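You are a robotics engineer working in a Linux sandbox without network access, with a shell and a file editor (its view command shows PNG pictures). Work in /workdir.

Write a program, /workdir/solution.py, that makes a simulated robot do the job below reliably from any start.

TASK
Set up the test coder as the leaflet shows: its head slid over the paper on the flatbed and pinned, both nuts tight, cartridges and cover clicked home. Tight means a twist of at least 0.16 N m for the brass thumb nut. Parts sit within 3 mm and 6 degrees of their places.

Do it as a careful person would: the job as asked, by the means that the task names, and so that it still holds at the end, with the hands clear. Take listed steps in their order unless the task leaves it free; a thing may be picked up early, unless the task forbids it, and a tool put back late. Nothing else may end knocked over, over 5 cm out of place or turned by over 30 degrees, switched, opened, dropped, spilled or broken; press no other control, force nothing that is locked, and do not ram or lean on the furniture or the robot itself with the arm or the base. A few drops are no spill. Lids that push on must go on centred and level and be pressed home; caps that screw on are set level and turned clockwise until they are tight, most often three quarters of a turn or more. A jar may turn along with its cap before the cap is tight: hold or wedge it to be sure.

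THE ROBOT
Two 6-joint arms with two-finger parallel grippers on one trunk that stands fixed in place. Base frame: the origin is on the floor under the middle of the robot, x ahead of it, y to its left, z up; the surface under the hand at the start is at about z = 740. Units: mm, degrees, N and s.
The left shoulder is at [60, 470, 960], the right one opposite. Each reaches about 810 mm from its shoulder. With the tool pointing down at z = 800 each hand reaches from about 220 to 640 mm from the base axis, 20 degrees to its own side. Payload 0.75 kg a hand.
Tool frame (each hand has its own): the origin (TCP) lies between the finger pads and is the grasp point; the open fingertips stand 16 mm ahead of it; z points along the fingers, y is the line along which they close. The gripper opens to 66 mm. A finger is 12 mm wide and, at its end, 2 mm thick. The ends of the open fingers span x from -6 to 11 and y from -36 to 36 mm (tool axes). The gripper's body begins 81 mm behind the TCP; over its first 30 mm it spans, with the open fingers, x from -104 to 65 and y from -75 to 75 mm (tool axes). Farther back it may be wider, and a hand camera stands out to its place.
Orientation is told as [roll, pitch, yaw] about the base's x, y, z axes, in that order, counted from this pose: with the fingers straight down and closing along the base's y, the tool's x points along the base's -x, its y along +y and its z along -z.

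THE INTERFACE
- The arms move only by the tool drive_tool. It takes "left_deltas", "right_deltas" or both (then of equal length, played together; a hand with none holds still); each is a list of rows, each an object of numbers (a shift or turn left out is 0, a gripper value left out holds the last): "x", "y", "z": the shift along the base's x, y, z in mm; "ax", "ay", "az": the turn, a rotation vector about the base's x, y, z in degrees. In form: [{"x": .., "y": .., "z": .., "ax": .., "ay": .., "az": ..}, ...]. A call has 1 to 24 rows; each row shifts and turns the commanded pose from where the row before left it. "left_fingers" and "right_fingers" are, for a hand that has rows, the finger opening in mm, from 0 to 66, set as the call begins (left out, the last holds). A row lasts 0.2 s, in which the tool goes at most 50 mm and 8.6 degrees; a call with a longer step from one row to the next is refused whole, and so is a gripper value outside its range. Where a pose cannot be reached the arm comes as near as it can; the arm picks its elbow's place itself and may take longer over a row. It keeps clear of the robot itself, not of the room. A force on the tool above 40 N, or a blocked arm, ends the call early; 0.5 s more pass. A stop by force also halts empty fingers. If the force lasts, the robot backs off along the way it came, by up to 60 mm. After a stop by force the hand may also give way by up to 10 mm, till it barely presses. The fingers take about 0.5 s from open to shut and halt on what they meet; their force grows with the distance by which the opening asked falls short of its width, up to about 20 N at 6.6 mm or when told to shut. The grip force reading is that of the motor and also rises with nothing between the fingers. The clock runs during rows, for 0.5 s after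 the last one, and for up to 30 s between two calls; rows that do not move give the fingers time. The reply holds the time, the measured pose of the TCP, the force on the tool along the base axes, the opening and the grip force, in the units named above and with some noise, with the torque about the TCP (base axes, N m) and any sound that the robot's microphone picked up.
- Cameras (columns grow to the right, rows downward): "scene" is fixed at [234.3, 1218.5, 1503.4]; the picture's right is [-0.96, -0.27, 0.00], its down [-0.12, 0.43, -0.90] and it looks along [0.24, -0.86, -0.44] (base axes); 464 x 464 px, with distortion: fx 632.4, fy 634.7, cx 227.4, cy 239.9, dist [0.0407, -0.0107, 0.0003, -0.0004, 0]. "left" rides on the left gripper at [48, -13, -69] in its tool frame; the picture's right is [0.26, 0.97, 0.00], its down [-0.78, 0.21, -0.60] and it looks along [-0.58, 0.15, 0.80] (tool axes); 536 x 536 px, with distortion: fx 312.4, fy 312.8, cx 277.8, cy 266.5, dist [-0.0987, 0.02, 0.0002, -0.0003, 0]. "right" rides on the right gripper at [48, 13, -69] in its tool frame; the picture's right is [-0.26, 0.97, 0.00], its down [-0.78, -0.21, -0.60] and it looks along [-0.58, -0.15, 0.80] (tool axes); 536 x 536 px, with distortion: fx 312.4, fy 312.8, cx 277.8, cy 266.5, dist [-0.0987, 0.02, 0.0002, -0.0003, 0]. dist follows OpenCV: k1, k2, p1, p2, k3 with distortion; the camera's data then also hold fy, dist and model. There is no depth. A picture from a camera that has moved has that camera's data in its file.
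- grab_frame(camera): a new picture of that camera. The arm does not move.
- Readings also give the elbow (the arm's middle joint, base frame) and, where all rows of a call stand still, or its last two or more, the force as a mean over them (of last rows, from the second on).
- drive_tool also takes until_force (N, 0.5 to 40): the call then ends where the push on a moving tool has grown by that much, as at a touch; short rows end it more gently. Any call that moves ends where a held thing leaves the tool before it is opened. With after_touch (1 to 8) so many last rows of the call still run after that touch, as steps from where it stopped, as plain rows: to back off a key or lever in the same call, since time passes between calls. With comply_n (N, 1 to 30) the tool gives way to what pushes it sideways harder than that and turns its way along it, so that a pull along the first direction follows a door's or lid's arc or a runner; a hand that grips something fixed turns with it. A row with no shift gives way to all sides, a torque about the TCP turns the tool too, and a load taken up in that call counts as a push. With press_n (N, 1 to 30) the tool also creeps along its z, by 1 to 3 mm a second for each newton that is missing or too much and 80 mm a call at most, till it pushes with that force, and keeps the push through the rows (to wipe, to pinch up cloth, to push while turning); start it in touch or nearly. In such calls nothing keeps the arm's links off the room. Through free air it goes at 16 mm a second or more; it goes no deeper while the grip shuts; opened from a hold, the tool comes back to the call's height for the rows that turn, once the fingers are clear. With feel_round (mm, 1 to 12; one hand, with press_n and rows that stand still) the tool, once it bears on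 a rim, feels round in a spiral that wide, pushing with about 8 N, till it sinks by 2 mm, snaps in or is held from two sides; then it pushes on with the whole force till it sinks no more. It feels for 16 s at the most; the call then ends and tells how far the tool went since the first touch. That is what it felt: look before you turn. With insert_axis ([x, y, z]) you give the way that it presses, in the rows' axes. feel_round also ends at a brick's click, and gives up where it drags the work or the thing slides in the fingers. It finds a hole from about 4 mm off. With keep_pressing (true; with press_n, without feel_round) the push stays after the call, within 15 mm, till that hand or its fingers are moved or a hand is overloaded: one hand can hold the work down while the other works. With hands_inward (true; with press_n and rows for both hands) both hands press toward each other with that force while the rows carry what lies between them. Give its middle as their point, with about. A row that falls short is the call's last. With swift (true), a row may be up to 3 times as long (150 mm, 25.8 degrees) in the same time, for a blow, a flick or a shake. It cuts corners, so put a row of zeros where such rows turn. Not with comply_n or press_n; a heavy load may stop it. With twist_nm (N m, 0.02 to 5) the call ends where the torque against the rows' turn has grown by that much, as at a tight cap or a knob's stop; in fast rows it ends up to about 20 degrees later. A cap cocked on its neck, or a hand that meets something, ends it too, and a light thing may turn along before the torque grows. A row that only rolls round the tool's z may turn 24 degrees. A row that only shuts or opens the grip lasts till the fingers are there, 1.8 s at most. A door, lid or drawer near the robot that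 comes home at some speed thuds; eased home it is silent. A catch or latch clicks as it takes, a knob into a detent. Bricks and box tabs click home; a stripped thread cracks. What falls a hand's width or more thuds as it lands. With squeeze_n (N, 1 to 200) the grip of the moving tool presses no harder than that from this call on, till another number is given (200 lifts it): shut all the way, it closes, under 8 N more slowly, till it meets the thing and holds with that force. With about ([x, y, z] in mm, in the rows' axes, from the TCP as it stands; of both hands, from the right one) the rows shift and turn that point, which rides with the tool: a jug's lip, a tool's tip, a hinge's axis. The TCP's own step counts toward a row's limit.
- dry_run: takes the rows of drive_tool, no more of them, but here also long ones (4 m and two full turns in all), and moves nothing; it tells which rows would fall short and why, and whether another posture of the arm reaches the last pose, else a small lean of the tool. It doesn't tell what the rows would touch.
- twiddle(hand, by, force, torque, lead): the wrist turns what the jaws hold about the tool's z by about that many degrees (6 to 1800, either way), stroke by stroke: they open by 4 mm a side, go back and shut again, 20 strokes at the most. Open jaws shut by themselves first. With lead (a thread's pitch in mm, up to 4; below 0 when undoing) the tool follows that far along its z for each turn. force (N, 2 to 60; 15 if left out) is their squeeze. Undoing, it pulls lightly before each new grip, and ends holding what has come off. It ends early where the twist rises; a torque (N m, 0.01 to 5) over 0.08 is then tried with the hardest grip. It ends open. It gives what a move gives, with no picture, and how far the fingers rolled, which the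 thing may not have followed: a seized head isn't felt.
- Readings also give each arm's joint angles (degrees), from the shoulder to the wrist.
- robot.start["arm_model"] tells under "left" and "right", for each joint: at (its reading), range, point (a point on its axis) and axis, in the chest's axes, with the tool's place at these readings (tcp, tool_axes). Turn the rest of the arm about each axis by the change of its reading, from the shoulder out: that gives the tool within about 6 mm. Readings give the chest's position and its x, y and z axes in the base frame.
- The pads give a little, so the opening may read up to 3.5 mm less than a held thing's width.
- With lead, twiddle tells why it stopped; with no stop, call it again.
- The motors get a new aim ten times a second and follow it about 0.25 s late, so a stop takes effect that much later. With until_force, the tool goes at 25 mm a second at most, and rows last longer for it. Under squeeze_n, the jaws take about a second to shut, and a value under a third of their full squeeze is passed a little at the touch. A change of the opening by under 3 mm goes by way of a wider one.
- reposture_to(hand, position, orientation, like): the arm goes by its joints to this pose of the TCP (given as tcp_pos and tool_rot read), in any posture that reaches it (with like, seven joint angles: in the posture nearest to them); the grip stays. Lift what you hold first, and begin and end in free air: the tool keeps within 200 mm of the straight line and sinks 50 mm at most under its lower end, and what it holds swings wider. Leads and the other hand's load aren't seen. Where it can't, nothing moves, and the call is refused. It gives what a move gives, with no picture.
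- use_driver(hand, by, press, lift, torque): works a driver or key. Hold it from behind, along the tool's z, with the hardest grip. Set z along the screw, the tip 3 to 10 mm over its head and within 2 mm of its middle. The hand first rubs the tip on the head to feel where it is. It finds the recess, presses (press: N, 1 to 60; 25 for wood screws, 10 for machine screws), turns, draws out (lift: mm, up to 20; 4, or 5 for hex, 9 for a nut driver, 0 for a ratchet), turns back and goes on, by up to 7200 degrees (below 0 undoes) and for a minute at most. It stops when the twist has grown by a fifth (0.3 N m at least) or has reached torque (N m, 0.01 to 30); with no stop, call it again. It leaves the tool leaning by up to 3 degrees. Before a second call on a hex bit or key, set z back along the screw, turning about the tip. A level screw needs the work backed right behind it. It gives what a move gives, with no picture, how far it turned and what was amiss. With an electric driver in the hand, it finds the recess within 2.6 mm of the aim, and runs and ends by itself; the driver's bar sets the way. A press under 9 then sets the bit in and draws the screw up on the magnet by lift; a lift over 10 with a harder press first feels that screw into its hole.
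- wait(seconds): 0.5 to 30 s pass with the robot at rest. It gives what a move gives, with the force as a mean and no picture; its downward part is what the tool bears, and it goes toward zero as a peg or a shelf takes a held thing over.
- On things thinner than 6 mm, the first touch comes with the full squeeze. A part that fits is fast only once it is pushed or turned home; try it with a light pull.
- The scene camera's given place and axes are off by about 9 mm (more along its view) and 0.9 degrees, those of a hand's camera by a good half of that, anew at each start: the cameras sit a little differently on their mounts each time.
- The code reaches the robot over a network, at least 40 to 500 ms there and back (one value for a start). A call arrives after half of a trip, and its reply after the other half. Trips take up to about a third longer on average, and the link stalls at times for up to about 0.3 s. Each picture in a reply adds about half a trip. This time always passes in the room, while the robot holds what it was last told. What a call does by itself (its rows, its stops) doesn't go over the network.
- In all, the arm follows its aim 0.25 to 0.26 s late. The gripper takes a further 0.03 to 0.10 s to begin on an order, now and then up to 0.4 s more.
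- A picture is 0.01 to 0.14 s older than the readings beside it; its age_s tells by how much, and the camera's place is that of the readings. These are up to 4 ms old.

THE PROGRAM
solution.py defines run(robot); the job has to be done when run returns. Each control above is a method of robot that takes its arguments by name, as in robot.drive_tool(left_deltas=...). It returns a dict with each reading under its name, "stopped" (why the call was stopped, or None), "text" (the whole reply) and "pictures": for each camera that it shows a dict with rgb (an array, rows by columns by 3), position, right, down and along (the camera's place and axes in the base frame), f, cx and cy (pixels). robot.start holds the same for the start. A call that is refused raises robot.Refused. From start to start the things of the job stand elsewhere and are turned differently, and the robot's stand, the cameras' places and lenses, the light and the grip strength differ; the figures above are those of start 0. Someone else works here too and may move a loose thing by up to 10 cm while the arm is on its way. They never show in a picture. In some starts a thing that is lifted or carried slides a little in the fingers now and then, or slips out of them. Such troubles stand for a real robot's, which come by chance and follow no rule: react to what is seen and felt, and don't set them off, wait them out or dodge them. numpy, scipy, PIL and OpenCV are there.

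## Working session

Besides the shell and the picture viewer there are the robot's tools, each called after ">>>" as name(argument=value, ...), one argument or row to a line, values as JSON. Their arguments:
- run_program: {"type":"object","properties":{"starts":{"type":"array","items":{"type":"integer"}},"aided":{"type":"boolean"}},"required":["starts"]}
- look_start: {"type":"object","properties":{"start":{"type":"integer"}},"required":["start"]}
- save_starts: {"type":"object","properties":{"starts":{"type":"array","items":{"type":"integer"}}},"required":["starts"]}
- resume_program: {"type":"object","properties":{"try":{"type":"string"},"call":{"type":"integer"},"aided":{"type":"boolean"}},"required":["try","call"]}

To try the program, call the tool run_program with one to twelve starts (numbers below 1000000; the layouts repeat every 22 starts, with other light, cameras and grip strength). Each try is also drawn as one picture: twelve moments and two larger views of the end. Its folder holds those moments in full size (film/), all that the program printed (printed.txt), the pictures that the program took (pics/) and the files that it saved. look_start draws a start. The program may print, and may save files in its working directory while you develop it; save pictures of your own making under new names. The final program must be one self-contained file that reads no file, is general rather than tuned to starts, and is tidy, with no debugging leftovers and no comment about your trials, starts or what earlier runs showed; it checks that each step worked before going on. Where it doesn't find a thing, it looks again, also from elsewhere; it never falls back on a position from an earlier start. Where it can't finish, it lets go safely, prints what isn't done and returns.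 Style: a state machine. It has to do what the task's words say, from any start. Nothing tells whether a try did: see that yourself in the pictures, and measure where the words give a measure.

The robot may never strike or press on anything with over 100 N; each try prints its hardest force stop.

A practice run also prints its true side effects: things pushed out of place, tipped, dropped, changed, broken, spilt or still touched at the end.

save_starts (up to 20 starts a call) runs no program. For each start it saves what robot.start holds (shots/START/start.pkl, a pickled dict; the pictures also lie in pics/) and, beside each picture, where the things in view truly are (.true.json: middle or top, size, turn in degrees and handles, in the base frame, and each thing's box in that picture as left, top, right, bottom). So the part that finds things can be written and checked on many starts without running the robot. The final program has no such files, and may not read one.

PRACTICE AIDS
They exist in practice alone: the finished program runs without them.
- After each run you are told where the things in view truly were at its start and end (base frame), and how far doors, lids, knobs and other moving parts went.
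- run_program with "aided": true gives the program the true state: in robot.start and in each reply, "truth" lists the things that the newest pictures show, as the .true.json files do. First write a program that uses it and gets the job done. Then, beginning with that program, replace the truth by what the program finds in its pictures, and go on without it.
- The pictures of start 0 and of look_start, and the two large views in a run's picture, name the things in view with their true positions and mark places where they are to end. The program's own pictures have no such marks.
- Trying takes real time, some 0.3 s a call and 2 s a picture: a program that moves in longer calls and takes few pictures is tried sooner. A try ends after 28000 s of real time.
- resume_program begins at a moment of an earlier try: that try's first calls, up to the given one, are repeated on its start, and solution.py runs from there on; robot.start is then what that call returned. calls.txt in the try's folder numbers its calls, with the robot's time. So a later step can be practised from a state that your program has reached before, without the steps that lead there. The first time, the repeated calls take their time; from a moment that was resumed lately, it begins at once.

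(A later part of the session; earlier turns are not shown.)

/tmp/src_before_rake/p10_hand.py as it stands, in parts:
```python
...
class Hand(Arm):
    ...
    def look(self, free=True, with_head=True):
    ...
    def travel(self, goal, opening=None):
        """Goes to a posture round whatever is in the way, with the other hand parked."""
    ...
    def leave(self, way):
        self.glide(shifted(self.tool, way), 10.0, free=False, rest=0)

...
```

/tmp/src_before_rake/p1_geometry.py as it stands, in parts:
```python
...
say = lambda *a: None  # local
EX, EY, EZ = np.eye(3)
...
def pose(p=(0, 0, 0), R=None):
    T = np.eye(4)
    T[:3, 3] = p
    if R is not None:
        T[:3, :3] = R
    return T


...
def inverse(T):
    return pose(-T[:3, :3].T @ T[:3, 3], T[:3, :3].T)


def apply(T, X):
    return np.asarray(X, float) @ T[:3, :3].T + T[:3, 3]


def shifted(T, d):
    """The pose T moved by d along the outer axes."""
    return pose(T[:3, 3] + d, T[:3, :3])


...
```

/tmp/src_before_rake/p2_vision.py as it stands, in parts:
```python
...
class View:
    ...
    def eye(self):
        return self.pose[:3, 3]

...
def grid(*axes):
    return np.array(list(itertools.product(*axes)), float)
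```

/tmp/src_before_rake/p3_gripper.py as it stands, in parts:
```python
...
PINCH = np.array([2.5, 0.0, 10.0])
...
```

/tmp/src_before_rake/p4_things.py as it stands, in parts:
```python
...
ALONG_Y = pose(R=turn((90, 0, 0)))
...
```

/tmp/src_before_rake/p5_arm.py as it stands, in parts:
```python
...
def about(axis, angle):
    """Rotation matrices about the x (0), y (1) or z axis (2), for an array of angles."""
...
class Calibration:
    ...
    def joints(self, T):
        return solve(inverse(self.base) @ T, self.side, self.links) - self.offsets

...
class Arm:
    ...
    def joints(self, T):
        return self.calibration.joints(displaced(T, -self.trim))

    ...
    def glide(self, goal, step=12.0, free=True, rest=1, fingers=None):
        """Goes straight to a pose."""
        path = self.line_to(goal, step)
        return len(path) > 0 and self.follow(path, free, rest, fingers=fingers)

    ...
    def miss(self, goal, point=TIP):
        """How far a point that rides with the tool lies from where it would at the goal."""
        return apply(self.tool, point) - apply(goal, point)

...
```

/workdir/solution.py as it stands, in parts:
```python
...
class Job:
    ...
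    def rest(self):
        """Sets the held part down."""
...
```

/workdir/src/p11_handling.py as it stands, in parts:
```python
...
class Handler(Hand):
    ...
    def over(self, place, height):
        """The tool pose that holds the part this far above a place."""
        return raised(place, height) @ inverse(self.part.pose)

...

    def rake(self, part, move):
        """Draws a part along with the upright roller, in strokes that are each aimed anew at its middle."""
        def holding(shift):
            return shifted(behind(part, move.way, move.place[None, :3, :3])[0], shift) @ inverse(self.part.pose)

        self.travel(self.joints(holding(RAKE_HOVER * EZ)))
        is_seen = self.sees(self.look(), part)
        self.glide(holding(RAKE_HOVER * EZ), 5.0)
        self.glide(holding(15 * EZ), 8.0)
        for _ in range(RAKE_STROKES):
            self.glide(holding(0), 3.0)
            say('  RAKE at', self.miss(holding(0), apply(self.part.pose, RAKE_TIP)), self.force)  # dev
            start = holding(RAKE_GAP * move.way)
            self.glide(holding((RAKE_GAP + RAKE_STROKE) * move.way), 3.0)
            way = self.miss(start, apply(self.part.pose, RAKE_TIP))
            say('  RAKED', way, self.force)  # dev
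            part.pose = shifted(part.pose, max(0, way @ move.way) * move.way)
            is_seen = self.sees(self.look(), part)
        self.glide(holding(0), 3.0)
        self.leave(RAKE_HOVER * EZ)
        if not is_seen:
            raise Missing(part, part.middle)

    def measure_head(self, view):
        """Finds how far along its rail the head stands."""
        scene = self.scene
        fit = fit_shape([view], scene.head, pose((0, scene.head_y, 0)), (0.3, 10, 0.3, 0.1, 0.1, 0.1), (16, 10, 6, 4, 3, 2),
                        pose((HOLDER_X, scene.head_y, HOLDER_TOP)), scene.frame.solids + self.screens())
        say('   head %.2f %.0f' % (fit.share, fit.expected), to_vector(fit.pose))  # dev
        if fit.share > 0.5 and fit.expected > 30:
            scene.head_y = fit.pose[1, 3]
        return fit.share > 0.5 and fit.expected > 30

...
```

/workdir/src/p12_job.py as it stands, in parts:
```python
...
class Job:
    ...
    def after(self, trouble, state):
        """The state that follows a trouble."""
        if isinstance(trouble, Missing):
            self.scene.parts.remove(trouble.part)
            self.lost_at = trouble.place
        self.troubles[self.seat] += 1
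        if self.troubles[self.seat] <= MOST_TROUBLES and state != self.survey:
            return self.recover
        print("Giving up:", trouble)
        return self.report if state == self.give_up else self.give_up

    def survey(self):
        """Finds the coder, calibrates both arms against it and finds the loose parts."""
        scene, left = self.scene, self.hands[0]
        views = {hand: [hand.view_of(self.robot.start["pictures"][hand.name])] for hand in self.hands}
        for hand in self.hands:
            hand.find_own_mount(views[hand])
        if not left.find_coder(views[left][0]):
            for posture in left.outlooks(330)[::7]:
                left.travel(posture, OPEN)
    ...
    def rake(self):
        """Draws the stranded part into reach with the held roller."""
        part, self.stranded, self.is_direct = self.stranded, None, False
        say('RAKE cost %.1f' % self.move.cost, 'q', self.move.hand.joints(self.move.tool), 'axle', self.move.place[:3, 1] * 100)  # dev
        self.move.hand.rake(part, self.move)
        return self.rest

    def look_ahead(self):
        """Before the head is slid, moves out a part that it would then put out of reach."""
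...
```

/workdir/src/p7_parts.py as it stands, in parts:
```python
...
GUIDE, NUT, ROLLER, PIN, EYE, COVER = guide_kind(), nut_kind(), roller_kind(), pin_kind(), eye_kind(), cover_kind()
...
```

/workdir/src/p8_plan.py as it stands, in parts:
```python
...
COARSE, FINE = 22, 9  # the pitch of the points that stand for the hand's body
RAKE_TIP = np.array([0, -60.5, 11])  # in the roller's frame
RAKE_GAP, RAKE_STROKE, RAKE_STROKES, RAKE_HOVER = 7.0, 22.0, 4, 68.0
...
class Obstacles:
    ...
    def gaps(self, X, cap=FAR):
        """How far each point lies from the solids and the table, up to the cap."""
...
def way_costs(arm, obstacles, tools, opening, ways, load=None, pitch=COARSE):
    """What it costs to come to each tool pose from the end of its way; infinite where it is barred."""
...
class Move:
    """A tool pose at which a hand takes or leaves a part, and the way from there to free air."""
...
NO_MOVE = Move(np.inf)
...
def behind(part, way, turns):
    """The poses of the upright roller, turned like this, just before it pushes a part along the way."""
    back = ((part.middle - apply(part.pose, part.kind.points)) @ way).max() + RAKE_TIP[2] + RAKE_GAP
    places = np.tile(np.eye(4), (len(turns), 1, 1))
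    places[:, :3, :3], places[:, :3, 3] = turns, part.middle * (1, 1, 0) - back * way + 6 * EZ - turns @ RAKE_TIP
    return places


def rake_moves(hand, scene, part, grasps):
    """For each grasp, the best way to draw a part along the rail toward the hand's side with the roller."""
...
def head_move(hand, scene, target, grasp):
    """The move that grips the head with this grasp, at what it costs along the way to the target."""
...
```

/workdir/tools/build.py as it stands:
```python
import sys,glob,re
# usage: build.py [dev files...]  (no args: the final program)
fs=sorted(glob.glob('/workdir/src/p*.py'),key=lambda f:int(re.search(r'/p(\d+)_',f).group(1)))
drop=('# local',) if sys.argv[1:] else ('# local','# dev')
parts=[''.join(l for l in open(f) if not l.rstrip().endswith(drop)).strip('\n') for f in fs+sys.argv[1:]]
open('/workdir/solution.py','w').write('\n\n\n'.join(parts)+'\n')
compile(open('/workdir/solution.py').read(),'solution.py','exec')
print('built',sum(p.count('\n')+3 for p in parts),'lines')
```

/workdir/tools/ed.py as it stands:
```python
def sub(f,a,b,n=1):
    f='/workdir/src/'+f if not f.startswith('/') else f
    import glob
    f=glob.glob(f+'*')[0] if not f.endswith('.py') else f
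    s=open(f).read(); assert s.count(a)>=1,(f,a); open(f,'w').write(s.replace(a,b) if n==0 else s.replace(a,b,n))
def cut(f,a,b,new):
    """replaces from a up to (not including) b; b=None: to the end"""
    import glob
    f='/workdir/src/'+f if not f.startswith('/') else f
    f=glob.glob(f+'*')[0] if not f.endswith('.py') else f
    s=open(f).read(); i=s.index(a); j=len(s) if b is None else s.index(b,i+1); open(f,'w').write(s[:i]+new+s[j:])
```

```bash
cd /workdir; cat src/p10_*.py; grep -n "RAKE" src/p8_*.py; sed -n '/^def behind/,/^def lies_clear/p' src/p8_*.py; sed -n '/^def lies_clear/,/^class /p' src/p8_*.py | head -40
```

```text
from p9_find import *  # local
# ---------------------------------------------------------------------------------------------
# A hand: an arm that looks with its camera and finds its way round things.
# ---------------------------------------------------------------------------------------------

PARKED = np.array([0, -15, 100, 0, 95, 0.0])
TRAVEL_ROOM, TRAVEL_HEIGHT = 20.0, 90.0
SLIDING, PIVOTING = (0.8, 0.3, 0.8, 0.15, 0.15, 0.15), (2.0, 0.3, 2.0, 0.3, 3.0, 0.3)
ASKEW = (2.5, 1.0, 2.5, 4, 4, 4)


class Trouble(Exception):
    """A step did not work out; the state machine decides what to do about it."""


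class Hand(Arm):
    def __init__(self, robot, name, scene):
        super().__init__(robot, name)
        self.scene = scene
        self.other = None
        self.part, self.grip, self.held_share = None, None, 0.0
        self.is_parked = False
        self.table_tone = np.zeros(3)
        self.last_view = None

    @property
    def is_calibrated(self):
        return len(self.calibration.sightings) >= 4

    def view_of(self, picture):
        view = View(picture)
        self.q = solve(view.told @ inverse(MOUNTS[self.name]), self.side)
        view.q, view.opening, view.table_tone = self.q, self.opening, self.table_tone
        self.mask_fingers(view)
        view.pose = self.tool @ self.calibration.mount
        self.last_view = view
        return view

    def mask_fingers(self, view):
        view.blind = grow(view.seen_from(self.calibration.mount).outline_mask(finger_solids(view.opening)), 4)

    def snap(self):
        return self.view_of(self.robot.grab_frame(camera=self.name)["pictures"][self.name])

    def find_own_mount(self, views):
        mount, share = find_mount(views, MOUNTS[self.name])
        if share > 0.4:
            self.calibration.place(mount=mount)
            for view in views:
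                self.mask_fingers(view)

    def find_coder(self, view):
        """Finds the coder with no earlier knowledge of its place."""
        view.pose = view.told
        fits = [fit_coder(view, self.scene.coder(), guess, search=True) for guess in flatbed_guesses(view)]
        fit = max(fits, key=lambda each: each.share * min(each.expected, 200))
        if fit.share < 0.55 or fit.expected < 150:
            return False
        view.pose = inverse(fit.pose) @ view.told
        level = spin(turn_of(inverse(fit.pose))[2])
        self.calibration.place(shifted(level, (view.eye - apply(level, view.told[:3, 3])) * (1, 1, 0) - TABLE_HEIGHT * EZ))
        self.calibration.learn(self.q, view.pose, 4 * fit.covariance)
        return True

    def screens(self, but=None):
        """The solids, other than the coder, that may hide something from this hand's camera."""
        return self.scene.solids(but) + ([] if self.part is None else self.part.shape.at(self.tool).solids)

    def orient(self, view, free=True, with_head=True):
        """Corrects the view's pose, and the hand's, by the coder's edges in it."""
        coder = self.scene.coder() if with_head else self.scene.frame
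        others = self.screens() + ([] if with_head else self.scene.placed_head().solids)
        fit = fit_coder(view, coder, np.eye(4), others, search=not self.is_calibrated)
        if fit.share < 0.5 and fit.expected > 100 and self.is_calibrated:
            fit = fit_coder(view, coder, np.eye(4), others, search=True)
        view.share, view.expected = fit.share, fit.expected  # dev
        if fit.share < 0.5 or fit.share * fit.expected < 40:
            say('   orient failed %.2f %.0f' % (fit.share, fit.expected))  # dev
            return False
        measured, doubt = inverse(fit.pose) @ view.pose, 4 * fit.covariance
        before = self.tool  # dev
        if free:
            self.calibration.learn(self.q, measured, doubt)
        tool = self.calibration.tool(self.q)
        predicted, noise = tool @ self.calibration.mount, Calibration.READING_NOISE * (1 if free else 25)
        view.pose = displaced(predicted, noise @ np.linalg.solve(noise + doubt, difference(measured, predicted)))
        self.trim = difference(view.pose @ inverse(self.calibration.mount), tool)
        say('   orient %.2f %.0f' % (fit.share, fit.expected), difference(self.tool, before))  # dev
        return True

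    def fit_held(self, view):
        """Corrects where the held part lies, if it has moved. It can slide between the pads, or pivot."""
        part, pinch, views = self.part, pose(PINCH), [view.seen_from(self.calibration.mount)]
        slip = to_vector(inverse(pinch) @ part.pose @ self.grip.pose @ pinch) * (1, 0, 1, 0, 1, 0)

        def fitted(x, z, pivot, spread):
            guess = pinch @ from_vector(slip + (x, 0, z, 0, pivot, 0)) @ inverse(self.grip.pose @ pinch)
            return fit_shape(views, part.kind.shape, guess, spread, (8, 5, 3, 2), pinch)

        best = fitted(0, 0, 0, SLIDING)
        view.held_fit = best.pose  # dev
        has_moved = self.held_share > 0 and (np.linalg.norm(apply(best.pose, part.kind.middle) - part.middle) > 1.2
                                             or best.share < self.held_share - 0.15)
        if has_moved or best.share < 0.45:
            slid = likeliest(fitted(x, z, 0, SLIDING) for x in (-4, 0, 4) for z in (-4, 0, 4, 8))
            best = slid if slid.evidence > best.evidence + 0.05 * best.expected + 1 else best
            pivoted = likeliest(fitted(0, z, pivot, PIVOTING) for pivot in (0, 7, -7, 15, -15, 28, -28) for z in (0, 5))
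            if (pivoted.evidence > best.evidence + 0.1 * best.expected + 1
                    and np.linalg.norm(difference(pivoted.pose, best.pose)[3:]) > 3.5):
                best = pivoted
        elif self.held_share > 0:
            return
        view.held_fit = best.pose  # dev
        say('   held', 'MOVED' * bool(has_moved), '%.2f %.0f' % (best.share, best.expected), to_vector(inverse(pinch) @ view.held_fit @ self.grip.pose @ pinch), 'foot', view.held_fit[:3, 3] - part.pose[:3, 3])  # dev
        if best.share > 0.45:
            part.pose, self.held_share = best.pose, best.share

    def fit_held_askew(self, view):
        """Finds how far a roughly taken part has turned toward lying flat on the pads."""
        part, pinch, views = self.part, pose(PINCH), [view.seen_from(self.calibration.mount)]
        taken = inverse(self.grip.pose)
        axis = max((sign * taken[:3, :3] @ T[:3, :3] @ axis for T in part.kind.twins for _, axis, _, _ in part.kind.grips
                    for sign in (1, -1)), key=lambda each: each[1])
        guesses = [pinch @ spin(pivot, EY) @ pose(R=turn(share * turn_of(turn_onto(axis, EY)))) @ inverse(pinch) @ taken
                   for share in (0.6, 0, 1) for pivot in (0, 9, -9)]
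        best = likeliest(fit_shape(views, part.kind.shape, guess, ASKEW, (12, 8, 5, 3, 2), pinch) for guess in guesses + [part.pose])
        part.pose = best.pose if best.share > 0.5 else guesses[0]
        view.held_fit = part.pose  # dev
        say('   askew %.2f %.0f' % (best.share, best.expected), to_vector(inverse(pinch) @ best.pose @ self.grip.pose @ pinch), 'flat would be', turn_of(turn_onto(axis, EY)))  # dev

    def look(self, free=True, with_head=True):
        view = self.snap()
        if self.part is not None and free:
            (self.fit_held_askew if self.grip.is_rough else self.fit_held)(view)
        if self.calibration.sightings:
            self.orient(view, free, with_head)
        else:
            self.find_coder(view)
        return view

    def sees(self, view, part):
        """Tells whether the view shows a part about where it should be, and corrects its pose."""
        solids = in_the_way([view], part.middle, part.kind.radius, self.scene.coder().solids + self.screens(part))
        fit = fit_part([view], part.kind, part.pose, solids, (10, 6, 4, 3, 2))
        fit = fit if part.is_lodged else right_way_round([view], part.kind, fit, solids)
        say('   sees', part.kind.name, '%.2f %.2f %.0f' % (fit.likeness, fit.share, fit.expected), difference(fit.pose, part.pose))  # dev
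        view.target = (part.kind.name, fit.pose)  # dev
        if fit.likeness > 0.5:
            part.pose = fit.pose
        return fit.likeness > 0.5

    def load(self):
        return None if self.part is None else apply(self.part.pose, self.part.kind.skin)

    def route(self, goal, opening):
        """The postures to swing through on a free way to the goal, or None."""
        obstacles, load = self.scene.obstacles(), self.load()
        ends = np.array([self.q, goal])
        end_rooms = np.minimum(obstacles.room(self, ends, opening, load), TRAVEL_ROOM)
        end_places = self.calibration.tool(ends)[:, :3, 3]
        height = TRAVEL_HEIGHT + (0 if self.part is None else self.part.kind.radius)

        def is_free(a, b, widening):
            q = np.linspace(a, b, int(np.abs((b - a) * (1, 1, 1, 0.5, 0.5, 0.3)).max() / 2) + 2)
            places = self.calibration.tool(q)[:, :3, 3]
            off = np.linalg.norm(places[:, None] - end_places, axis=2)
            if (places[:, 2] < np.minimum(end_places[:, 2] - 10 + 3 * widening * off, height).min(1)).any():
                return False
            return (obstacles.room(self, q, opening, load) > np.minimum(end_rooms - 3 + widening * off, TRAVEL_ROOM).min(1)).all()

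        def stops(q, widening):
            lifted = [q - (0, lift, 0, 0, 0, 0) for lift in (5, 12, 24)]
            lifted += list(self.calibration.joints(np.array([raised(self.calibration.tool(q), up) for up in (30, 65, 110)])))
            drawn_in = [q + (0, -lift, bend, 0, 0, 0) for lift, bend in ((14, 16), (30, 32))] + [np.r_[q[0], PARKED[1:]]]
            return [q] + [p for p in lifted + drawn_in if np.isfinite(p).all() and p[4] < JOINT_HIGH[4] and is_free(q, p, widening)]

        def length(way):
            steps = np.abs(np.diff(way, axis=0))
            return steps.max(1).sum() + 0.1 * steps.sum()

        for widening in (0.15, 0.05):
            for way in sorted(([self.q, a, b, goal] for a, b in itertools.product(stops(self.q, widening), stops(goal, widening))),
                              key=length):
                if is_free(way[1], way[2], widening):
                    return [b for a, b in zip(way, way[1:]) if np.abs(b - a).max() > 1e-6]
        return None

    def travel(self, goal, opening=None):
        """Goes to a posture round whatever is in the way, with the other hand parked."""
        if not np.isfinite(goal).all():
            raise Trouble("out of the " + self.name + " hand's reach")
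        self.other.park()
        self.is_parked = False
        self.trim = np.zeros(6)
        way = self.route(goal, max(self.opening, opening or 0)) if self.scene.is_found else [goal]
        if way is None:
            raise Trouble("no free way for the " + self.name + " hand")
        if way and not self.swing(way, 1.0 if self.part is None else 0.7, opening):
            raise Trouble("the " + self.name + " hand was stopped on its way")

    def park(self):
        if not self.is_parked:
            was, self.other.is_parked = self.other.is_parked, True
            try:
                self.travel(PARKED)
            finally:
                self.other.is_parked = was
            self.is_parked = True

    def withdraw(self, distance=HOVER):
        """Goes up or back, whichever leaves more room."""
        ways = unit([EZ - back * self.tool[:3, 2] for back in (0, 0.4, 1, 2.5, 20)])
        tools = np.array([[shifted(self.tool, share * distance * way) for share in (0.25, 0.5, 0.75, 1)] for way in ways])
        q = self.joints_of(tools)
        reached = np.isfinite(q).all(2)
        room = np.full(reached.shape, -5.0)
        if reached.any():
            room[reached] = self.scene.obstacles().room(self, q[reached], self.opening, self.load())
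        self.leave(distance * ways[np.argmax(np.minimum(room, 4).sum(1) - 0.2 * np.arange(len(ways)))])

    def leave(self, way):
        self.glide(shifted(self.tool, way), 10.0, free=False, rest=0)

    def joints_of(self, tools):
        return np.array([self.joints(T) for T in tools.reshape(-1, 4, 4)]).reshape(tools.shape[:-2] + (6,))

    def outlooks(self, height):
        """Postures from which the camera looks down on this hand's part of the table."""
        placings = grid((280, 380, 480), np.arange(-100, 600, 130), np.arange(-90, 91, 45), (0, 22))
        q = solve(np.array([pose((x, -self.side * y, TABLE_HEIGHT + height), turn(heading * EZ) @ turn(tilt * EY) @ FINGERS_DOWN)
                            for x, y, heading, tilt in placings]), self.side)
        q = q[within_range(q)]
        q = q[strain(q) < 1]
        return q[self.scene.obstacles().room(self, q, OPEN) > TRAVEL_ROOM] if self.scene.is_found else q

    def sights(self, postures, points):
        """How well each of the points would show from each posture, from 0 to 1."""
        solids = self.scene.coder().solids + self.scene.solids()
        merits = np.zeros((len(postures), len(points)))
        for merit, camera in zip(merits, self.calibration.tool(postures) @ self.calibration.mount):
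            view = self.last_view.seen_from(camera)
            index = np.flatnonzero(view.shows(view.project(points), 25))
            index = index[~hidden(view.eye, points[index], solids)]
            merit[index] = np.minimum(1, 420 / np.linalg.norm(points[index] - view.eye, axis=1)) ** 3
        return merits

    def look_round(self, points, need, height=300):
        """Yields views from ever new postures, each showing most of what still needs to be seen."""
        postures = self.outlooks(height)
        marks = self.scene.coder().edges[::25, Shape.PLACE] + 3 * EZ
        merits = self.sights(postures, np.vstack([points, marks]))
        merits, anchors = merits[:, :len(points)], 0.15 + np.minimum(merits[:, len(points):].mean(1) / 0.35, 1)
        fresh = np.ones(len(postures))
        while fresh.any():
            gains = fresh * np.minimum(merits, need).sum(1) / (1 + np.abs(postures - self.q).max(1) / 200)
            k = np.argmax(gains * (1 if self.is_calibrated else anchors ** 2))
            if gains[k] < 0.004 * len(points) and self.is_calibrated:
                return
            fresh[k] = 0
            self.travel(postures[k], OPEN)
            view = self.look()
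            need[:] = np.maximum(0, need - self.sights(self.q[None], points)[0])
            yield view
10:RAKE_TIP = np.array([0, -60.5, 11])  # in the roller's frame
11:RAKE_GAP, RAKE_STROKE, RAKE_STROKES, RAKE_HOVER = 7.0, 22.0, 4, 68.0
284:    back = ((part.middle - apply(part.pose, part.kind.points)) @ way).max() + RAKE_TIP[2] + RAKE_GAP
286:    places[:, :3, :3], places[:, :3, 3] = turns, part.middle * (1, 1, 0) - back * way + 6 * EZ - turns @ RAKE_TIP
292:    way, length = -hand.side * EY, RAKE_GAP + RAKE_STROKES * RAKE_STROKE
300:        if is_free and np.linalg.norm(apply(grasp.pose, PINCH) - RAKE_TIP) > 95 and -0.9 < grasp.pose[1, 2] < -0.5:
303:                            for each in (length * way, RAKE_HOVER * EZ)], 0) + np.square(angles[:, 0] / 6)
def behind(part, way, turns):
    """The poses of the upright roller, turned like this, just before it pushes a part along the way."""
    back = ((part.middle - apply(part.pose, part.kind.points)) @ way).max() + RAKE_TIP[2] + RAKE_GAP
    places = np.tile(np.eye(4), (len(turns), 1, 1))
    places[:, :3, :3], places[:, :3, 3] = turns, part.middle * (1, 1, 0) - back * way + 6 * EZ - turns @ RAKE_TIP
    return places


def rake_moves(hand, scene, part, grasps):
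    """For each grasp, the best way to draw a part along the rail toward the hand's side with the roller."""
    way, length = -hand.side * EY, RAKE_GAP + RAKE_STROKES * RAKE_STROKE
    obstacles, angles = scene.obstacles(part), grid((0, 2.5, 5), np.arange(-15, 16, 5), np.arange(0, 360, 5))
    swept = apply(part.pose, part.kind.skin) + np.multiply.outer(np.linspace(0, length, 6), way)[:, None]
    is_free = obstacles.gaps(swept + 8 * EZ).min() > 3
    places = behind(part, way, about(0, hand.side * angles[:, 0]) @ about(1, angles[:, 1]) @ about(2, angles[:, 2])
                    @ ALONG_Y[:3, :3])
    moves = [NO_MOVE] * len(grasps)
    for k, grasp in enumerate(grasps):
        if is_free and np.linalg.norm(apply(grasp.pose, PINCH) - RAKE_TIP) > 95 and -0.9 < grasp.pose[1, 2] < -0.5:
            tools, load = places @ grasp.pose, apply(inverse(grasp.pose), ROLLER.skin)
            costs = np.max([way_costs(hand, obstacles, tools, grasp.width, each, load, FINE)
                            for each in (length * way, RAKE_HOVER * EZ)], 0) + np.square(angles[:, 0] / 6)
            best = costs.argmin()
            moves[k] = Move(costs[best], hand, tools[best], way, grasp.width, grasp, places[best])
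    return moves


def head_move(hand, scene, target, grasp):
    """The move that grips the head with this grasp, at what it costs along the way to the target."""
    opening, costs = grasp.width + 12, []
    for head_y in (target, (scene.head_y + target) / 2, scene.head_y):
        tool = shifted(grasp.pose, head_y * EY)
        if reach_costs(hand, tool[None])[0] == np.inf:
            return NO_MOVE
        costs.append(way_costs(hand, scene.with_head_at(head_y).obstacles(), tool[None], opening, HOVER * EZ)[0])
    return Move(np.mean(costs) + grasp.cost, hand, tool, HOVER * EZ, opening, grasp)


def free_spots(scene, obstacles, radius):
    """Places on the table or the flatbed with that much room round them."""
    spots = grid(*(np.arange(low + radius + 25, high - radius - 25, 26) for low, high in scene.table), [0])
    spots[:, 2] = ground(spots)
    ring = np.vstack([np.c_[circle(0, 0, r, 10), np.zeros(10)] for r in (radius / 2, radius)])
    X = spots[:, None] + ring
    spots = spots[((ground(X) == spots[:, 2:]) & ~on_rack(X)).all(1)]
    columns = spots[:, None] + np.vstack([ring + z * EZ for z in (12, 35, 60)])
    return spots[obstacles.gaps(columns, 12).min(1) > 10]


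def lies_clear(obstacles, kind, stances, spots):
def lies_clear(obstacles, kind, stances, spots):
    """For each stance and spot, whether the part would lie on one level there, clear of everything."""
    X = np.array([np.maximum(apply(stance, kind.skin), (-np.inf, -np.inf, 12)) for stance in stances])[:, None] + spots[:, None]
    return ((ground(X) == spots[:, 2:]) & ~on_rack(X) & (obstacles.gaps(X, 12) > 9)).all(2)


class Relay:
```

```bash
cd /workdir; awk '$1+0>=300 && $1+0<=470' runs/027_start70/say.txt | cut -c1-190 | head -130
```

```text
(no output)
```

```bash
cd /workdir; head -3 runs/027_start70/say.txt | cut -c1-150; grep -n -E "TROUBLE|STATE|FETCH|FIT|REST|TRY|pushed|PRESS|held|shut|SEATED|found" runs/027_start70/say.txt | sed -n '55,150p' | cut -c1-200
```

```text
[0] STATE survey cpu 2
[3]    orient 0.87 709 [ 0.9 -1.4 -0.8  0.3  0.1 -0. ]
[5]    orient 0.93 805 [ 0.6 -0.2  0.3 -0.  -0.1  0. ]
155:[270] STATE choose cpu 161
156:[270] STATE fetch cpu 161
157:[270] FETCH roller left cost 13.5 5.7 direct width 22 lean 38 [-81.4 134.5  33.9] 
161:[278]   shut 20.9 of 22
162:[279]    held  0.68 71 [-0.1 -0.1  0.7  0.   0.   0. ] foot [-0.  -0.1  0.2]
164:[281] STATE carry cpu 163
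165:[281] STATE rake cpu 163
185:[300] TROUBLE the black cartridge is not where it was
186:[300] STATE recover cpu 164
187:[300] STATE carry cpu 164
188:[300] STATE rest cpu 164
189:[300] REST cost 4.0 [-81.7 134.9  22.9   0.    0.    0. ] lean 38
192:[307] STATE choose cpu 167
193:[307] STATE search cpu 167
196:[311] found [('black cartridge', array([206.6, 178.3,  29.9]), np.float64(0.9999996491586444))]
197:[311] STATE choose cpu 168
198:[311] STATE size_up cpu 168
200:[311] STATE choose cpu 185
201:[311] STATE fetch cpu 185
202:[311] FETCH roller right cost 1.5 0.8 direct width 22 lean 8 [-80.8 134.1  33.9] 
206:[318]   shut 21.1 of 22
207:[319]    held  0.73 96 [ 1.7  0.1 -0.7  0.  -0.   0. ] foot [-0.3  0.1  0.4]
208:[320]     REPLY ['stopped in row 7 (right hand): the held thing left the tool; the commanded pose is now the measured one']
209:[320] TROUBLE the roller is not where it was
210:[320] STATE recover cpu 186
211:[322] STATE choose cpu 186
212:[322] STATE search cpu 186
223:[335] found late [('roller', array([-79.3, 129.4,  33.2]), np.float64(0.9997450751252034))]
224:[335] STATE choose cpu 231
225:[335] STATE fetch cpu 231
226:[335] FETCH roller right cost 1.9 1.1 direct width 22 lean 9 [-79.3 129.4  33.2] 
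231:[344]   shut 20.9 of 22
232:[345]    held  0.64 87 [-1.7  0.1 -1.5 -0.   0.  -0. ] foot [-0.1  0.1 -0.1]
234:[347] STATE carry cpu 233
235:[347] STATE fit cpu 233
236:[347] FIT roller cost 1.5 lean 8 q [ 49.2  34.9  94.8   8.4  44.5 -45.8]
239:[354]   TRY roller None miss [ 0.2 -0.4  3.3] slid [-0.1 -0.1 -2.4] 3.6
240:[355]     pushed [ 0.1  0.9 -4.2] 4.0
241:[356]     pushed [ 0.7  1.3 -5.1] 6.8
242:[357]   PRESS 4 [0.6 1.8 2.2] 14.3 False
243:[358]   PRESS 5 [0.6 1.9 2. ] 13.5 False
244:[359]   PRESS 7 [0.6 1.9 1.8] 14.3 False
245:[360]   PRESS 9 [0.6 2.  1.8] 13.8 False
246:[361]   PRESS 12 [0.9 2.  1.7] 14.4 False
247:[364]    held MOVED 0.87 92 [-3.   0.1 -2.8  0.  -4.1  0.2] foot [-2.   0.  -1.3]
249:[367]   TRY roller [0.6 0.8 0. ] miss [0.9 0.9 4.4] slid [-0.2  1.4 -1.8] 5.1
250:[370]    held MOVED 0.75 93 [-1.7  0.2 -3.4  0.  -9.1  0. ] foot [ 0.4  0.1 -0.6]
252:[373]   TRY roller [-0.6 -0.8  0. ] miss [-1.5  0.1  3.7] slid [-0.6 -0.7 -2.7] 2.2
253:[374]     pushed [-0.1 -0.2 -4.8] 4.8
254:[375]   PRESS 4 [0.  0.3 2.9] 11.0 False
255:[376]   PRESS 5 [0.6 0.8 2.5] 10.8 False
256:[377]   PRESS 7 [0.7 1.6 2.5] 17.6 False
257:[378]   PRESS 9 [0.9 2.4 2.4] 17.7 False
258:[379]   PRESS 12 [0.8 2.4 2.3] 19.4 False
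259:[382]    held MOVED 0.42 93 [-1.7  0.2 -3.1  0.  -9.1  0. ] foot [-0.1  0.   0.3]
261:[385]   TRY roller None miss [0.5 0.6 3.7] slid [-0.9 -0.5 -3.2] 0.0
262:[386]     pushed [-0.6 -0.1 -4.3] 4.9
263:[389]    held MOVED 0.75 91 [ -1.5   0.2  -4.3   0.  -13.6  -0. ] foot [-0.6 -0.  -0.9]
265:[392]   TRY roller [-0.6  0.8  0. ] miss [-0.1 -1.2  2.8] slid [ 0.4  0.9 -0.5] 4.6
266:[395]    held MOVED 0.46 88 [ -1.1   0.4  -7.3   0.  -13.5   0. ] foot [ 0.5  0.3 -3. ]
268:[398]   TRY roller [ 0.6 -0.8  0. ] miss [0.2 0.2 3.2] slid [-0.1 -1.5 -1.5] 1.2
269:[399]     pushed [ 0.3 -1.  -1.9] 6.2
271:[405]   TRY roller None miss [-0.4 -1.6  2.9] slid [-0.8  1.  -1.3] 3.0
272:[406]     pushed [ 0.1  1.8 -1.7] 5.0
273:[407] TROUBLE the roller does not go in
274:[407] STATE recover cpu 238
275:[408] STATE carry cpu 238
276:[408] STATE rest cpu 238
277:[408] REST cost 2.5 [ -29.7 -177.1    0.     0.     0.   120. ] lean 8
278:[410]    held  0.69 94 [ -2.    0.2  -4.8   0.  -17.6   0. ] foot [-1.6 -0.3  2.4]
281:[414] STATE choose cpu 241
282:[414] STATE fetch cpu 241
283:[414] FETCH roller right cost 1.4 0.8 direct width 22 lean 0 [ -29.3 -176.1   11. ] 
287:[421]   shut 20.8 of 22
288:[422]    held  0.67 91 [ 1.6  0.1 -0.2 -0.   0.  -0. ] foot [ 0.1  0.1 -0.2]
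289:[423]     REPLY ['stopped in row 7 (right hand): the held thing left the tool; the commanded pose is now the measured one']
290:[423] TROUBLE the roller is not where it was
291:[423] STATE recover cpu 242
292:[425] STATE choose cpu 242
293:[425] STATE search cpu 242
296:[429] found [('roller', array([ -27.2, -164.9,   11.1]), np.float64(0.9999999735767153))]
297:[429] STATE choose cpu 243
298:[429] STATE fetch cpu 243
299:[429] FETCH roller right cost 3.6 2.5 direct width 22 lean 15 [ -27.2 -164.9   11.1] 
303:[436]   shut 20.9 of 22
304:[437]    held  0.70 93 [-0.4 -0.   0.2 -0.   0.  -0.1] foot [ 0.1 -0.  -0.2]
306:[439] STATE carry cpu 244
307:[439] STATE fit cpu 244
308:[439] FIT roller cost 1.1 lean 15 q [ 47.   32.6 100.2  18.5  37.1 -56. ]
311:[446]   TRY roller None miss [-0.7 -0.4  1.2] slid [-0.4  0.3 -2.8] 0.1
312:[447]     pushed [-0.2  0.4 -6.7] 2.2
313:[448]   PRESS 4 [ 0.4  1.6 -0.3] 8.7 False
315:[452]   SEATED 0.88 106 excess 0.2
316:[452] STATE choose cpu 245
317:[452] STATE look_ahead cpu 245
318:[452] STATE choose cpu 245
```

```bash
cd /workdir; for s in 4 26 48 70; do echo == $s; grep -E "STRANDED|RAKE|sees black|found|FETCH black" runs/027_start$s/say.txt | cut -c1-170 | head -20; done; cat tools/t_truth.py | head -30
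```

```text
== 4
[63] found [('paper guide', array([-117.6, -241.7,    8. ]), np.float64(0.9999996604889034))]
[284] STRANDED ('black cartridge', array([192.1, 119.3,  30. ]))
[311] RAKE cost 7.4 q [  43.9   65.3   36.2  -35.1   31.6 -133.4] axle [ 0.   8.7 99.6]
[314]    sees black cartridge 0.00 0.00 0 [0. 0. 0. 0. 0. 0.]
[317]   RAKE at [ 0.9  1.3 -0.3] [-9.   9.4  2.4]
[318]   RAKED [-2.5 16.  -0.9] [  9.9 -11.7  -4. ]
[319]    sees black cartridge 0.31 0.74 17 [ 2.6  1.9  0.  -0.   0.  -0.4]
[320]   RAKE at [4.  6.8 1.4] [-9.9  9.1  1.3]
[321]   RAKED [-1.9 18.6 -1.1] [  9.3 -10.8  -4.1]
[322]    sees black cartridge 0.22 0.55 13 [ 5.3 -0.4  0.   0.   0.  -0.1]
[323]   RAKE at [ 2.6  4.7 -0.7] [-7.8  9.1  0.9]
[324]   RAKED [-2.7 17.3 -1.1] [ 8.6 -9.9 -3.7]
[325]    sees black cartridge 0.22 0.53 14 [ 5.4 -1.   0.   0.  -0.  -2.2]
[326]   RAKE at [2.3 4.8 0.4] [-7.6  6.5  2.6]
[327]   RAKED [-1.9 18.  -0.8] [ 7.4 -8.  -3.8]
[328]    sees black cartridge 0.26 0.64 12 [ 4.6  2.9  0.  -0.   0.  -1.4]
[341] found [('black cartridge', array([207.3, 179.7,  30. ]), np.float64(0.9999994287839611))]
[341] STRANDED None
[409] FETCH black cartridge left cost 14.9 4.9 rough width 20.0 lean 42 [207.3 179.7  30. ] [  1.7  -9.8 -41.4   5.3   0.2  35.5   0.1   0.2]
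[412]    sees black cartridge 0.87 0.90 79 [ 0.5 -1.   0.1  0.   0.   0.1]
== 26
[258] STRANDED ('black cartridge', array([192.3, 119.1,  29.8]))
[284] RAKE cost 7.2 q [  43.8   65.9   34.9  -34.5   32.1 -134.1] axle [ 0.   8.7 99.6]
[287]    sees black cartridge 0.00 0.00 0 [0. 0. 0. 0. 0. 0.]
[290]   RAKE at [-2.5  3.4 -5.2] [-9.1  9.5  2.4]
[291]   RAKED [-0.9 15.7 -1.7] [ 10.3 -11.   -4.7]
[292]    sees black cartridge 0.32 0.75 19 [ 3.6  2.9 -0.  -0.  -0.   1.2]
[293]   RAKE at [4.1 3.8 6.2] [-8.9  9.4  1.9]
[294]   RAKED [-2.6 17.5 -1.3] [ 7.5 -8.6 -3.8]
[295]    sees black cartridge 0.29 0.69 18 [ 3.2  1.2  0.  -0.   0.  -0.2]
[296]   RAKE at [2.5 5.7 0.4] [-8.7  8.7  1.1]
[297]   RAKED [-2.7 17.1 -1.2] [ 7.2 -8.7 -4.8]
[298]    sees black cartridge 0.17 0.39 18 [ 1.7 -1.   0.  -0.  -0.  -5.4]
[299]   RAKE at [3.9 6.2 1.4] [-8.3  7.8  1.8]
[300]   RAKED [-2.3 17.7 -1.3] [ 8.7 -8.5 -3.5]
[301]    sees black cartridge 0.13 0.31 20 [ 1.4  0.5  0.  -0.   0.   2.6]
[315] found [('black cartridge', array([200.8, 184. ,  30. ]), np.float64(0.9999999885215628))]
[315] STRANDED None
[396] found [('lock pin', array([-139.5, -298.2,    9.9]), np.float64(-5.492868119679433e-05))]
[493] FETCH black cartridge left cost 16.3 6.3 rough width 20.0 lean 39 [200.8 184.   30. ] [-13.9 -12.9 -37.6   2.    3.5  19.6   0.1   0. ]
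[496]    sees black cartridge 0.79 0.83 125 [ 1.1 -0.5 -0.1  0.   0.1 -1.3]
== 48
[94] found [('thumb nut', array([   1.8, -330.6,    8.6]), np.float64(-0.99999997245684))]
[304] STRANDED ('black cartridge', array([192.3, 119.1,  29.9]))
[331] RAKE cost 7.3 q [  43.8   65.6   35.5  -34.8   32.  -133.7] axle [ 0.   8.7 99.6]
[334]    sees black cartridge 0.00 0.00 0 [0. 0. 0. 0. 0. 0.]
[337]   RAKE at [ 0.5  0.5 -1.8] [ 2.8 -2.4  1. ]
[338]   RAKED [-2.8 15.6 -1.2] [ 11.  -10.6  -4.1]
[339]    sees black cartridge 0.15 0.51 4 [ 2.   1.6 -0.  -0.   0.  -0.8]
[340]   RAKE at [2.5 3.4 4.3] [-9.1  9.   1.2]
[341]   RAKED [-2.  19.5 -1.2] [ 9.5 -9.8 -2.8]
[342]    sees black cartridge 0.14 0.49 4 [ 3.   1.6 -0.  -0.   0.  -1. ]
[343]   RAKE at [2.5 5.5 0.6] [-8.3  7.8  1.5]
[344]   RAKED [-2.5 16.8 -0.9] [ 8.7 -9.2 -3.8]
[345]    sees black cartridge 0.14 0.43 5 [ 2.2  1.2 -0.  -0.   0.  -0.8]
[346]   RAKE at [1.9 6.4 0.6] [-7.5  7.4  1.5]
[347]   RAKED [-3.2 16.1 -0.9] [ 8.2 -7.9 -3.6]
[348]    sees black cartridge 0.14 0.38 9 [ 2.3 -0.1  0.   0.   0.  -0.1]
[362] found [('black cartridge', array([205.5, 185.9,  30. ]), np.float64(0.9999997952286851))]
[362] STRANDED None
[440] FETCH black cartridge left cost 15.0 5.0 rough width 20.0 lean 41 [205.5 185.9  30. ] [-11.5 -11.3 -39.8   2.9   1.8  27.5   0.1   0.1]
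[443]    sees black cartridge 0.91 0.94 97 [ 1.  -0.6 -0.1  0.1  0.  -1.5]
== 70
[254] STRANDED ('black cartridge', array([192. , 119.4,  30. ]))
[281] RAKE cost 7.9 q [  43.9   65.1   36.7  -35.3   31.4 -133.2] axle [ 0.   8.7 99.6]
[284]    sees black cartridge 0.00 0.00 0 [0. 0. 0. 0. 0. 0.]
[287]   RAKE at [ 0.3 -0.2 -0.7] [-6.7  7.1  2.2]
[288]   RAKED [-5.9 12.8  0.5] [  8.8 -11.2  -2.6]
[289]    sees black cartridge 0.25 0.61 14 [ 1.6 -1.1  0.   0.   0.  -0. ]
[290]   RAKE at [ 5.   9.5 -1.6] [-8.5  9.   1.2]
[291]   RAKED [-1.4 20.2 -0.5] [ 10.4 -10.6  -3.2]
[292]    sees black cartridge 0.17 0.41 14 [ 4.9 -0.3  0.   0.   0.  -1.3]
[293]   RAKE at [1.7 3.5 0.6] [-8.3  8.1  1.5]
[294]   RAKED [-2.2 16.9 -0. ] [ 8.  -8.6 -3. ]
[295]    sees black cartridge 0.16 0.37 17 [ 0.4  0.4 -0.  -0.   0.   3.9]
[296]   RAKE at [ 1.8  5.8 -1.2] [-8.1  7.2  1.2]
[297]   RAKED [-2.1 17.2 -0.2] [ 7.4 -8.9 -4.6]
[298]    sees black cartridge 0.25 0.62 12 [ 3.8  2.8  0.   0.  -0.  -2.4]
[311] found [('black cartridge', array([206.6, 178.3,  29.9]), np.float64(0.9999996491586444))]
[311] STRANDED None
[335] found late [('roller', array([-79.3, 129.4,  33.2]), np.float64(0.9997450751252034))]
[429] found [('roller', array([ -27.2, -164.9,   11.1]), np.float64(0.9999999735767153))]
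[487] FETCH black cartridge left cost 16.0 6.0 rough width 20.0 lean 41 [206.6 178.3  29.9] [ -1.6  -6.7 -41.   11.2   1.2  35.6  -0.3   0.1]
import sys; sys.path.insert(0,'/workdir/dev')
from data import *
log=pickle.load(open(rundir(sys.argv[1])+'/log.pkl','rb'))[0]; last=None
a,b=(int(x) for x in sys.argv[3:5]) if len(sys.argv)>3 else (0,1e9)
for i,(n,k,r,t) in enumerate(log):
    x=sorted((t['centre'],t.get('yaw'),t.get('tilt')) for t in r.get('truth') or [] if sys.argv[2] in t['name'])
    if x and x!=last and a<=i<=b: print(i,x); last=x
```

```bash
cd /workdir; cp -r src bak/src_027; PYTHONPATH=tools python3 - <<'EOF'
from ed import *
sub('p8_', "RAKE_GAP, RAKE_STROKE, RAKE_STROKES, RAKE_HOVER = 7.0, 22.0, 4, 68.0", "RAKE_GAP, RAKE_STROKE, RAKE_HOVER = 7.0, 95.0, 68.0")
cut('p8_', "def behind(part, way, turns):", "def head_move(", '''def rake_moves(hand, scene, part, grasps):
    """For each grasp, the best way to draw a part along the rail toward the hand's side with the upright roller."""
    way = -hand.side * EY
    obstacles, angles = scene.obstacles(part), grid((0, 2.5, 5), np.arange(-15, 16, 5), np.arange(0, 360, 5))
    swept = apply(part.pose, part.kind.skin) + np.multiply.outer(np.linspace(0, RAKE_STROKE, 6), way)[:, None]
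    is_free = obstacles.gaps(swept + 8 * EZ).min() > 3
    turns = about(0, hand.side * angles[:, 0]) @ about(1, angles[:, 1]) @ about(2, angles[:, 2]) @ ALONG_Y[:3, :3]
    back = ((part.middle - apply(part.pose, part.kind.points)) @ way).max() + RAKE_TIP[2] + RAKE_GAP
    places = np.tile(np.eye(4), (len(turns), 1, 1))
    places[:, :3, :3], places[:, :3, 3] = turns, part.middle * (1, 1, 0) - back * way + 6 * EZ - turns @ RAKE_TIP
    moves = [NO_MOVE] * len(grasps)
    for k, grasp in enumerate(grasps):
        if is_free and np.linalg.norm(apply(grasp.pose, PINCH) - RAKE_TIP) > 95 and -0.9 < grasp.pose[1, 2] < -0.5:
            tools, load = places @ grasp.pose, apply(inverse(grasp.pose), ROLLER.skin)
            costs = np.max([way_costs(hand, obstacles, tools, grasp.width, each, load, FINE)
                            for each in (RAKE_STROKE * way, RAKE_HOVER * EZ)], 0) + np.square(angles[:, 0] / 6)
            best = costs.argmin()
            moves[k] = Move(costs[best], hand, tools[best], way, grasp.width, grasp, places[best])
    return moves


''')
cut('p11_', "    def rake(self, part, move):", "    def measure_head(", '''    def rake(self, part, move):
        """Lowers the upright roller behind a part and draws that along."""
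        self.travel(self.joints(self.over(move.place, RAKE_HOVER)))
        self.look()
        for height, pace in ((RAKE_HOVER, 5.0), (15, 8.0), (0, 3.0), (0, 3.0)):
            self.glide(self.over(move.place, height), pace)
        say('  RAKE at', self.miss(self.over(move.place, 0), apply(self.part.pose, RAKE_TIP)), self.force)  # dev
        part.pose = shifted(part.pose, (RAKE_STROKE - 2 * RAKE_GAP) * move.way)
        for share in (0.15, 0.35, 0.55, 0.8, 1, 0.8):
            self.glide(self.over(shifted(move.place, share * RAKE_STROKE * move.way), 0), 3.0)
            say('  RAKED', self.miss(self.over(move.place, 0), apply(self.part.pose, RAKE_TIP)), self.force)  # dev
        self.leave(RAKE_HOVER * EZ)

''')
sub('p12_', '''        self.move.hand.rake(part, self.move)
        return self.rest
''', '''        self.move.hand.rake(part, self.move)
        self.forget(part, part.middle)
        return self.rest
''')
sub('p12_', '''        """Draws the stranded part into reach with the held roller."""''', '''        """Draws the stranded part into reach with the held roller; it is then looked for anew."""''')
sub('p12_', '''            self.scene.parts.remove(trouble.part)
            self.lost_at = trouble.place
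''', '''            self.forget(trouble.part, trouble.place)
''')
sub('p12_', '''    def survey(self):''', '''    def forget(self, part, place):
        self.scene.parts.remove(part)
        self.lost_at = place

    def survey(self):''')
EOF
sed -n '/def glide/,/def rub/p' src/p5_*.py | head -90; grep -n "lasting_obstacles" -A8 src/p8_*.py | head -30
```

```text
    def glide(self, goal, step=12.0, free=True, rest=1, fingers=None):
        """Goes straight to a pose."""
        path = self.line_to(goal, step)
        return len(path) > 0 and self.follow(path, free, rest, fingers=fingers)

    def rub(self, point, shifts, forces):
104:    def lasting_obstacles(self, but=None):
105-        """The obstacles, with the head all along the way that it has yet to slide."""
106-        heads = [self.with_head_at(y).placed_head() for y in np.arange(0, self.head_y - 5, 50)]
107-        return Obstacles([self.coder()] + heads + self.standing(but))
108-
109-    def loose(self, kind):
110-        return [part for part in self.parts if part.kind is kind and part.seat is None]
111-
112-    def part_in(self, seat):
```

```bash
cd /workdir; PYTHONPATH=tools python3 - <<'EOF'
from ed import *
sub('p12_', '''        self.forget(part, part.middle)
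        return self.rest
''', '''        self.rest()
        self.forget(part, part.middle)
        return self.choose
''')
sub('p12_', '''"""Draws the stranded part into reach with the held roller; it is then looked for anew."""''', '''"""Draws the stranded part into reach with the held roller and lays that down. The part is then looked for anew."""''')
EOF
python3 tools/build.py dev/rec.py && python3 -c "import ast;ast.parse(open('solution.py').read())" && grep -n "behind(\|RAKE_STROKES" src/*.py tools/t_plan.py | head
```

```text
built 2752 lines
```

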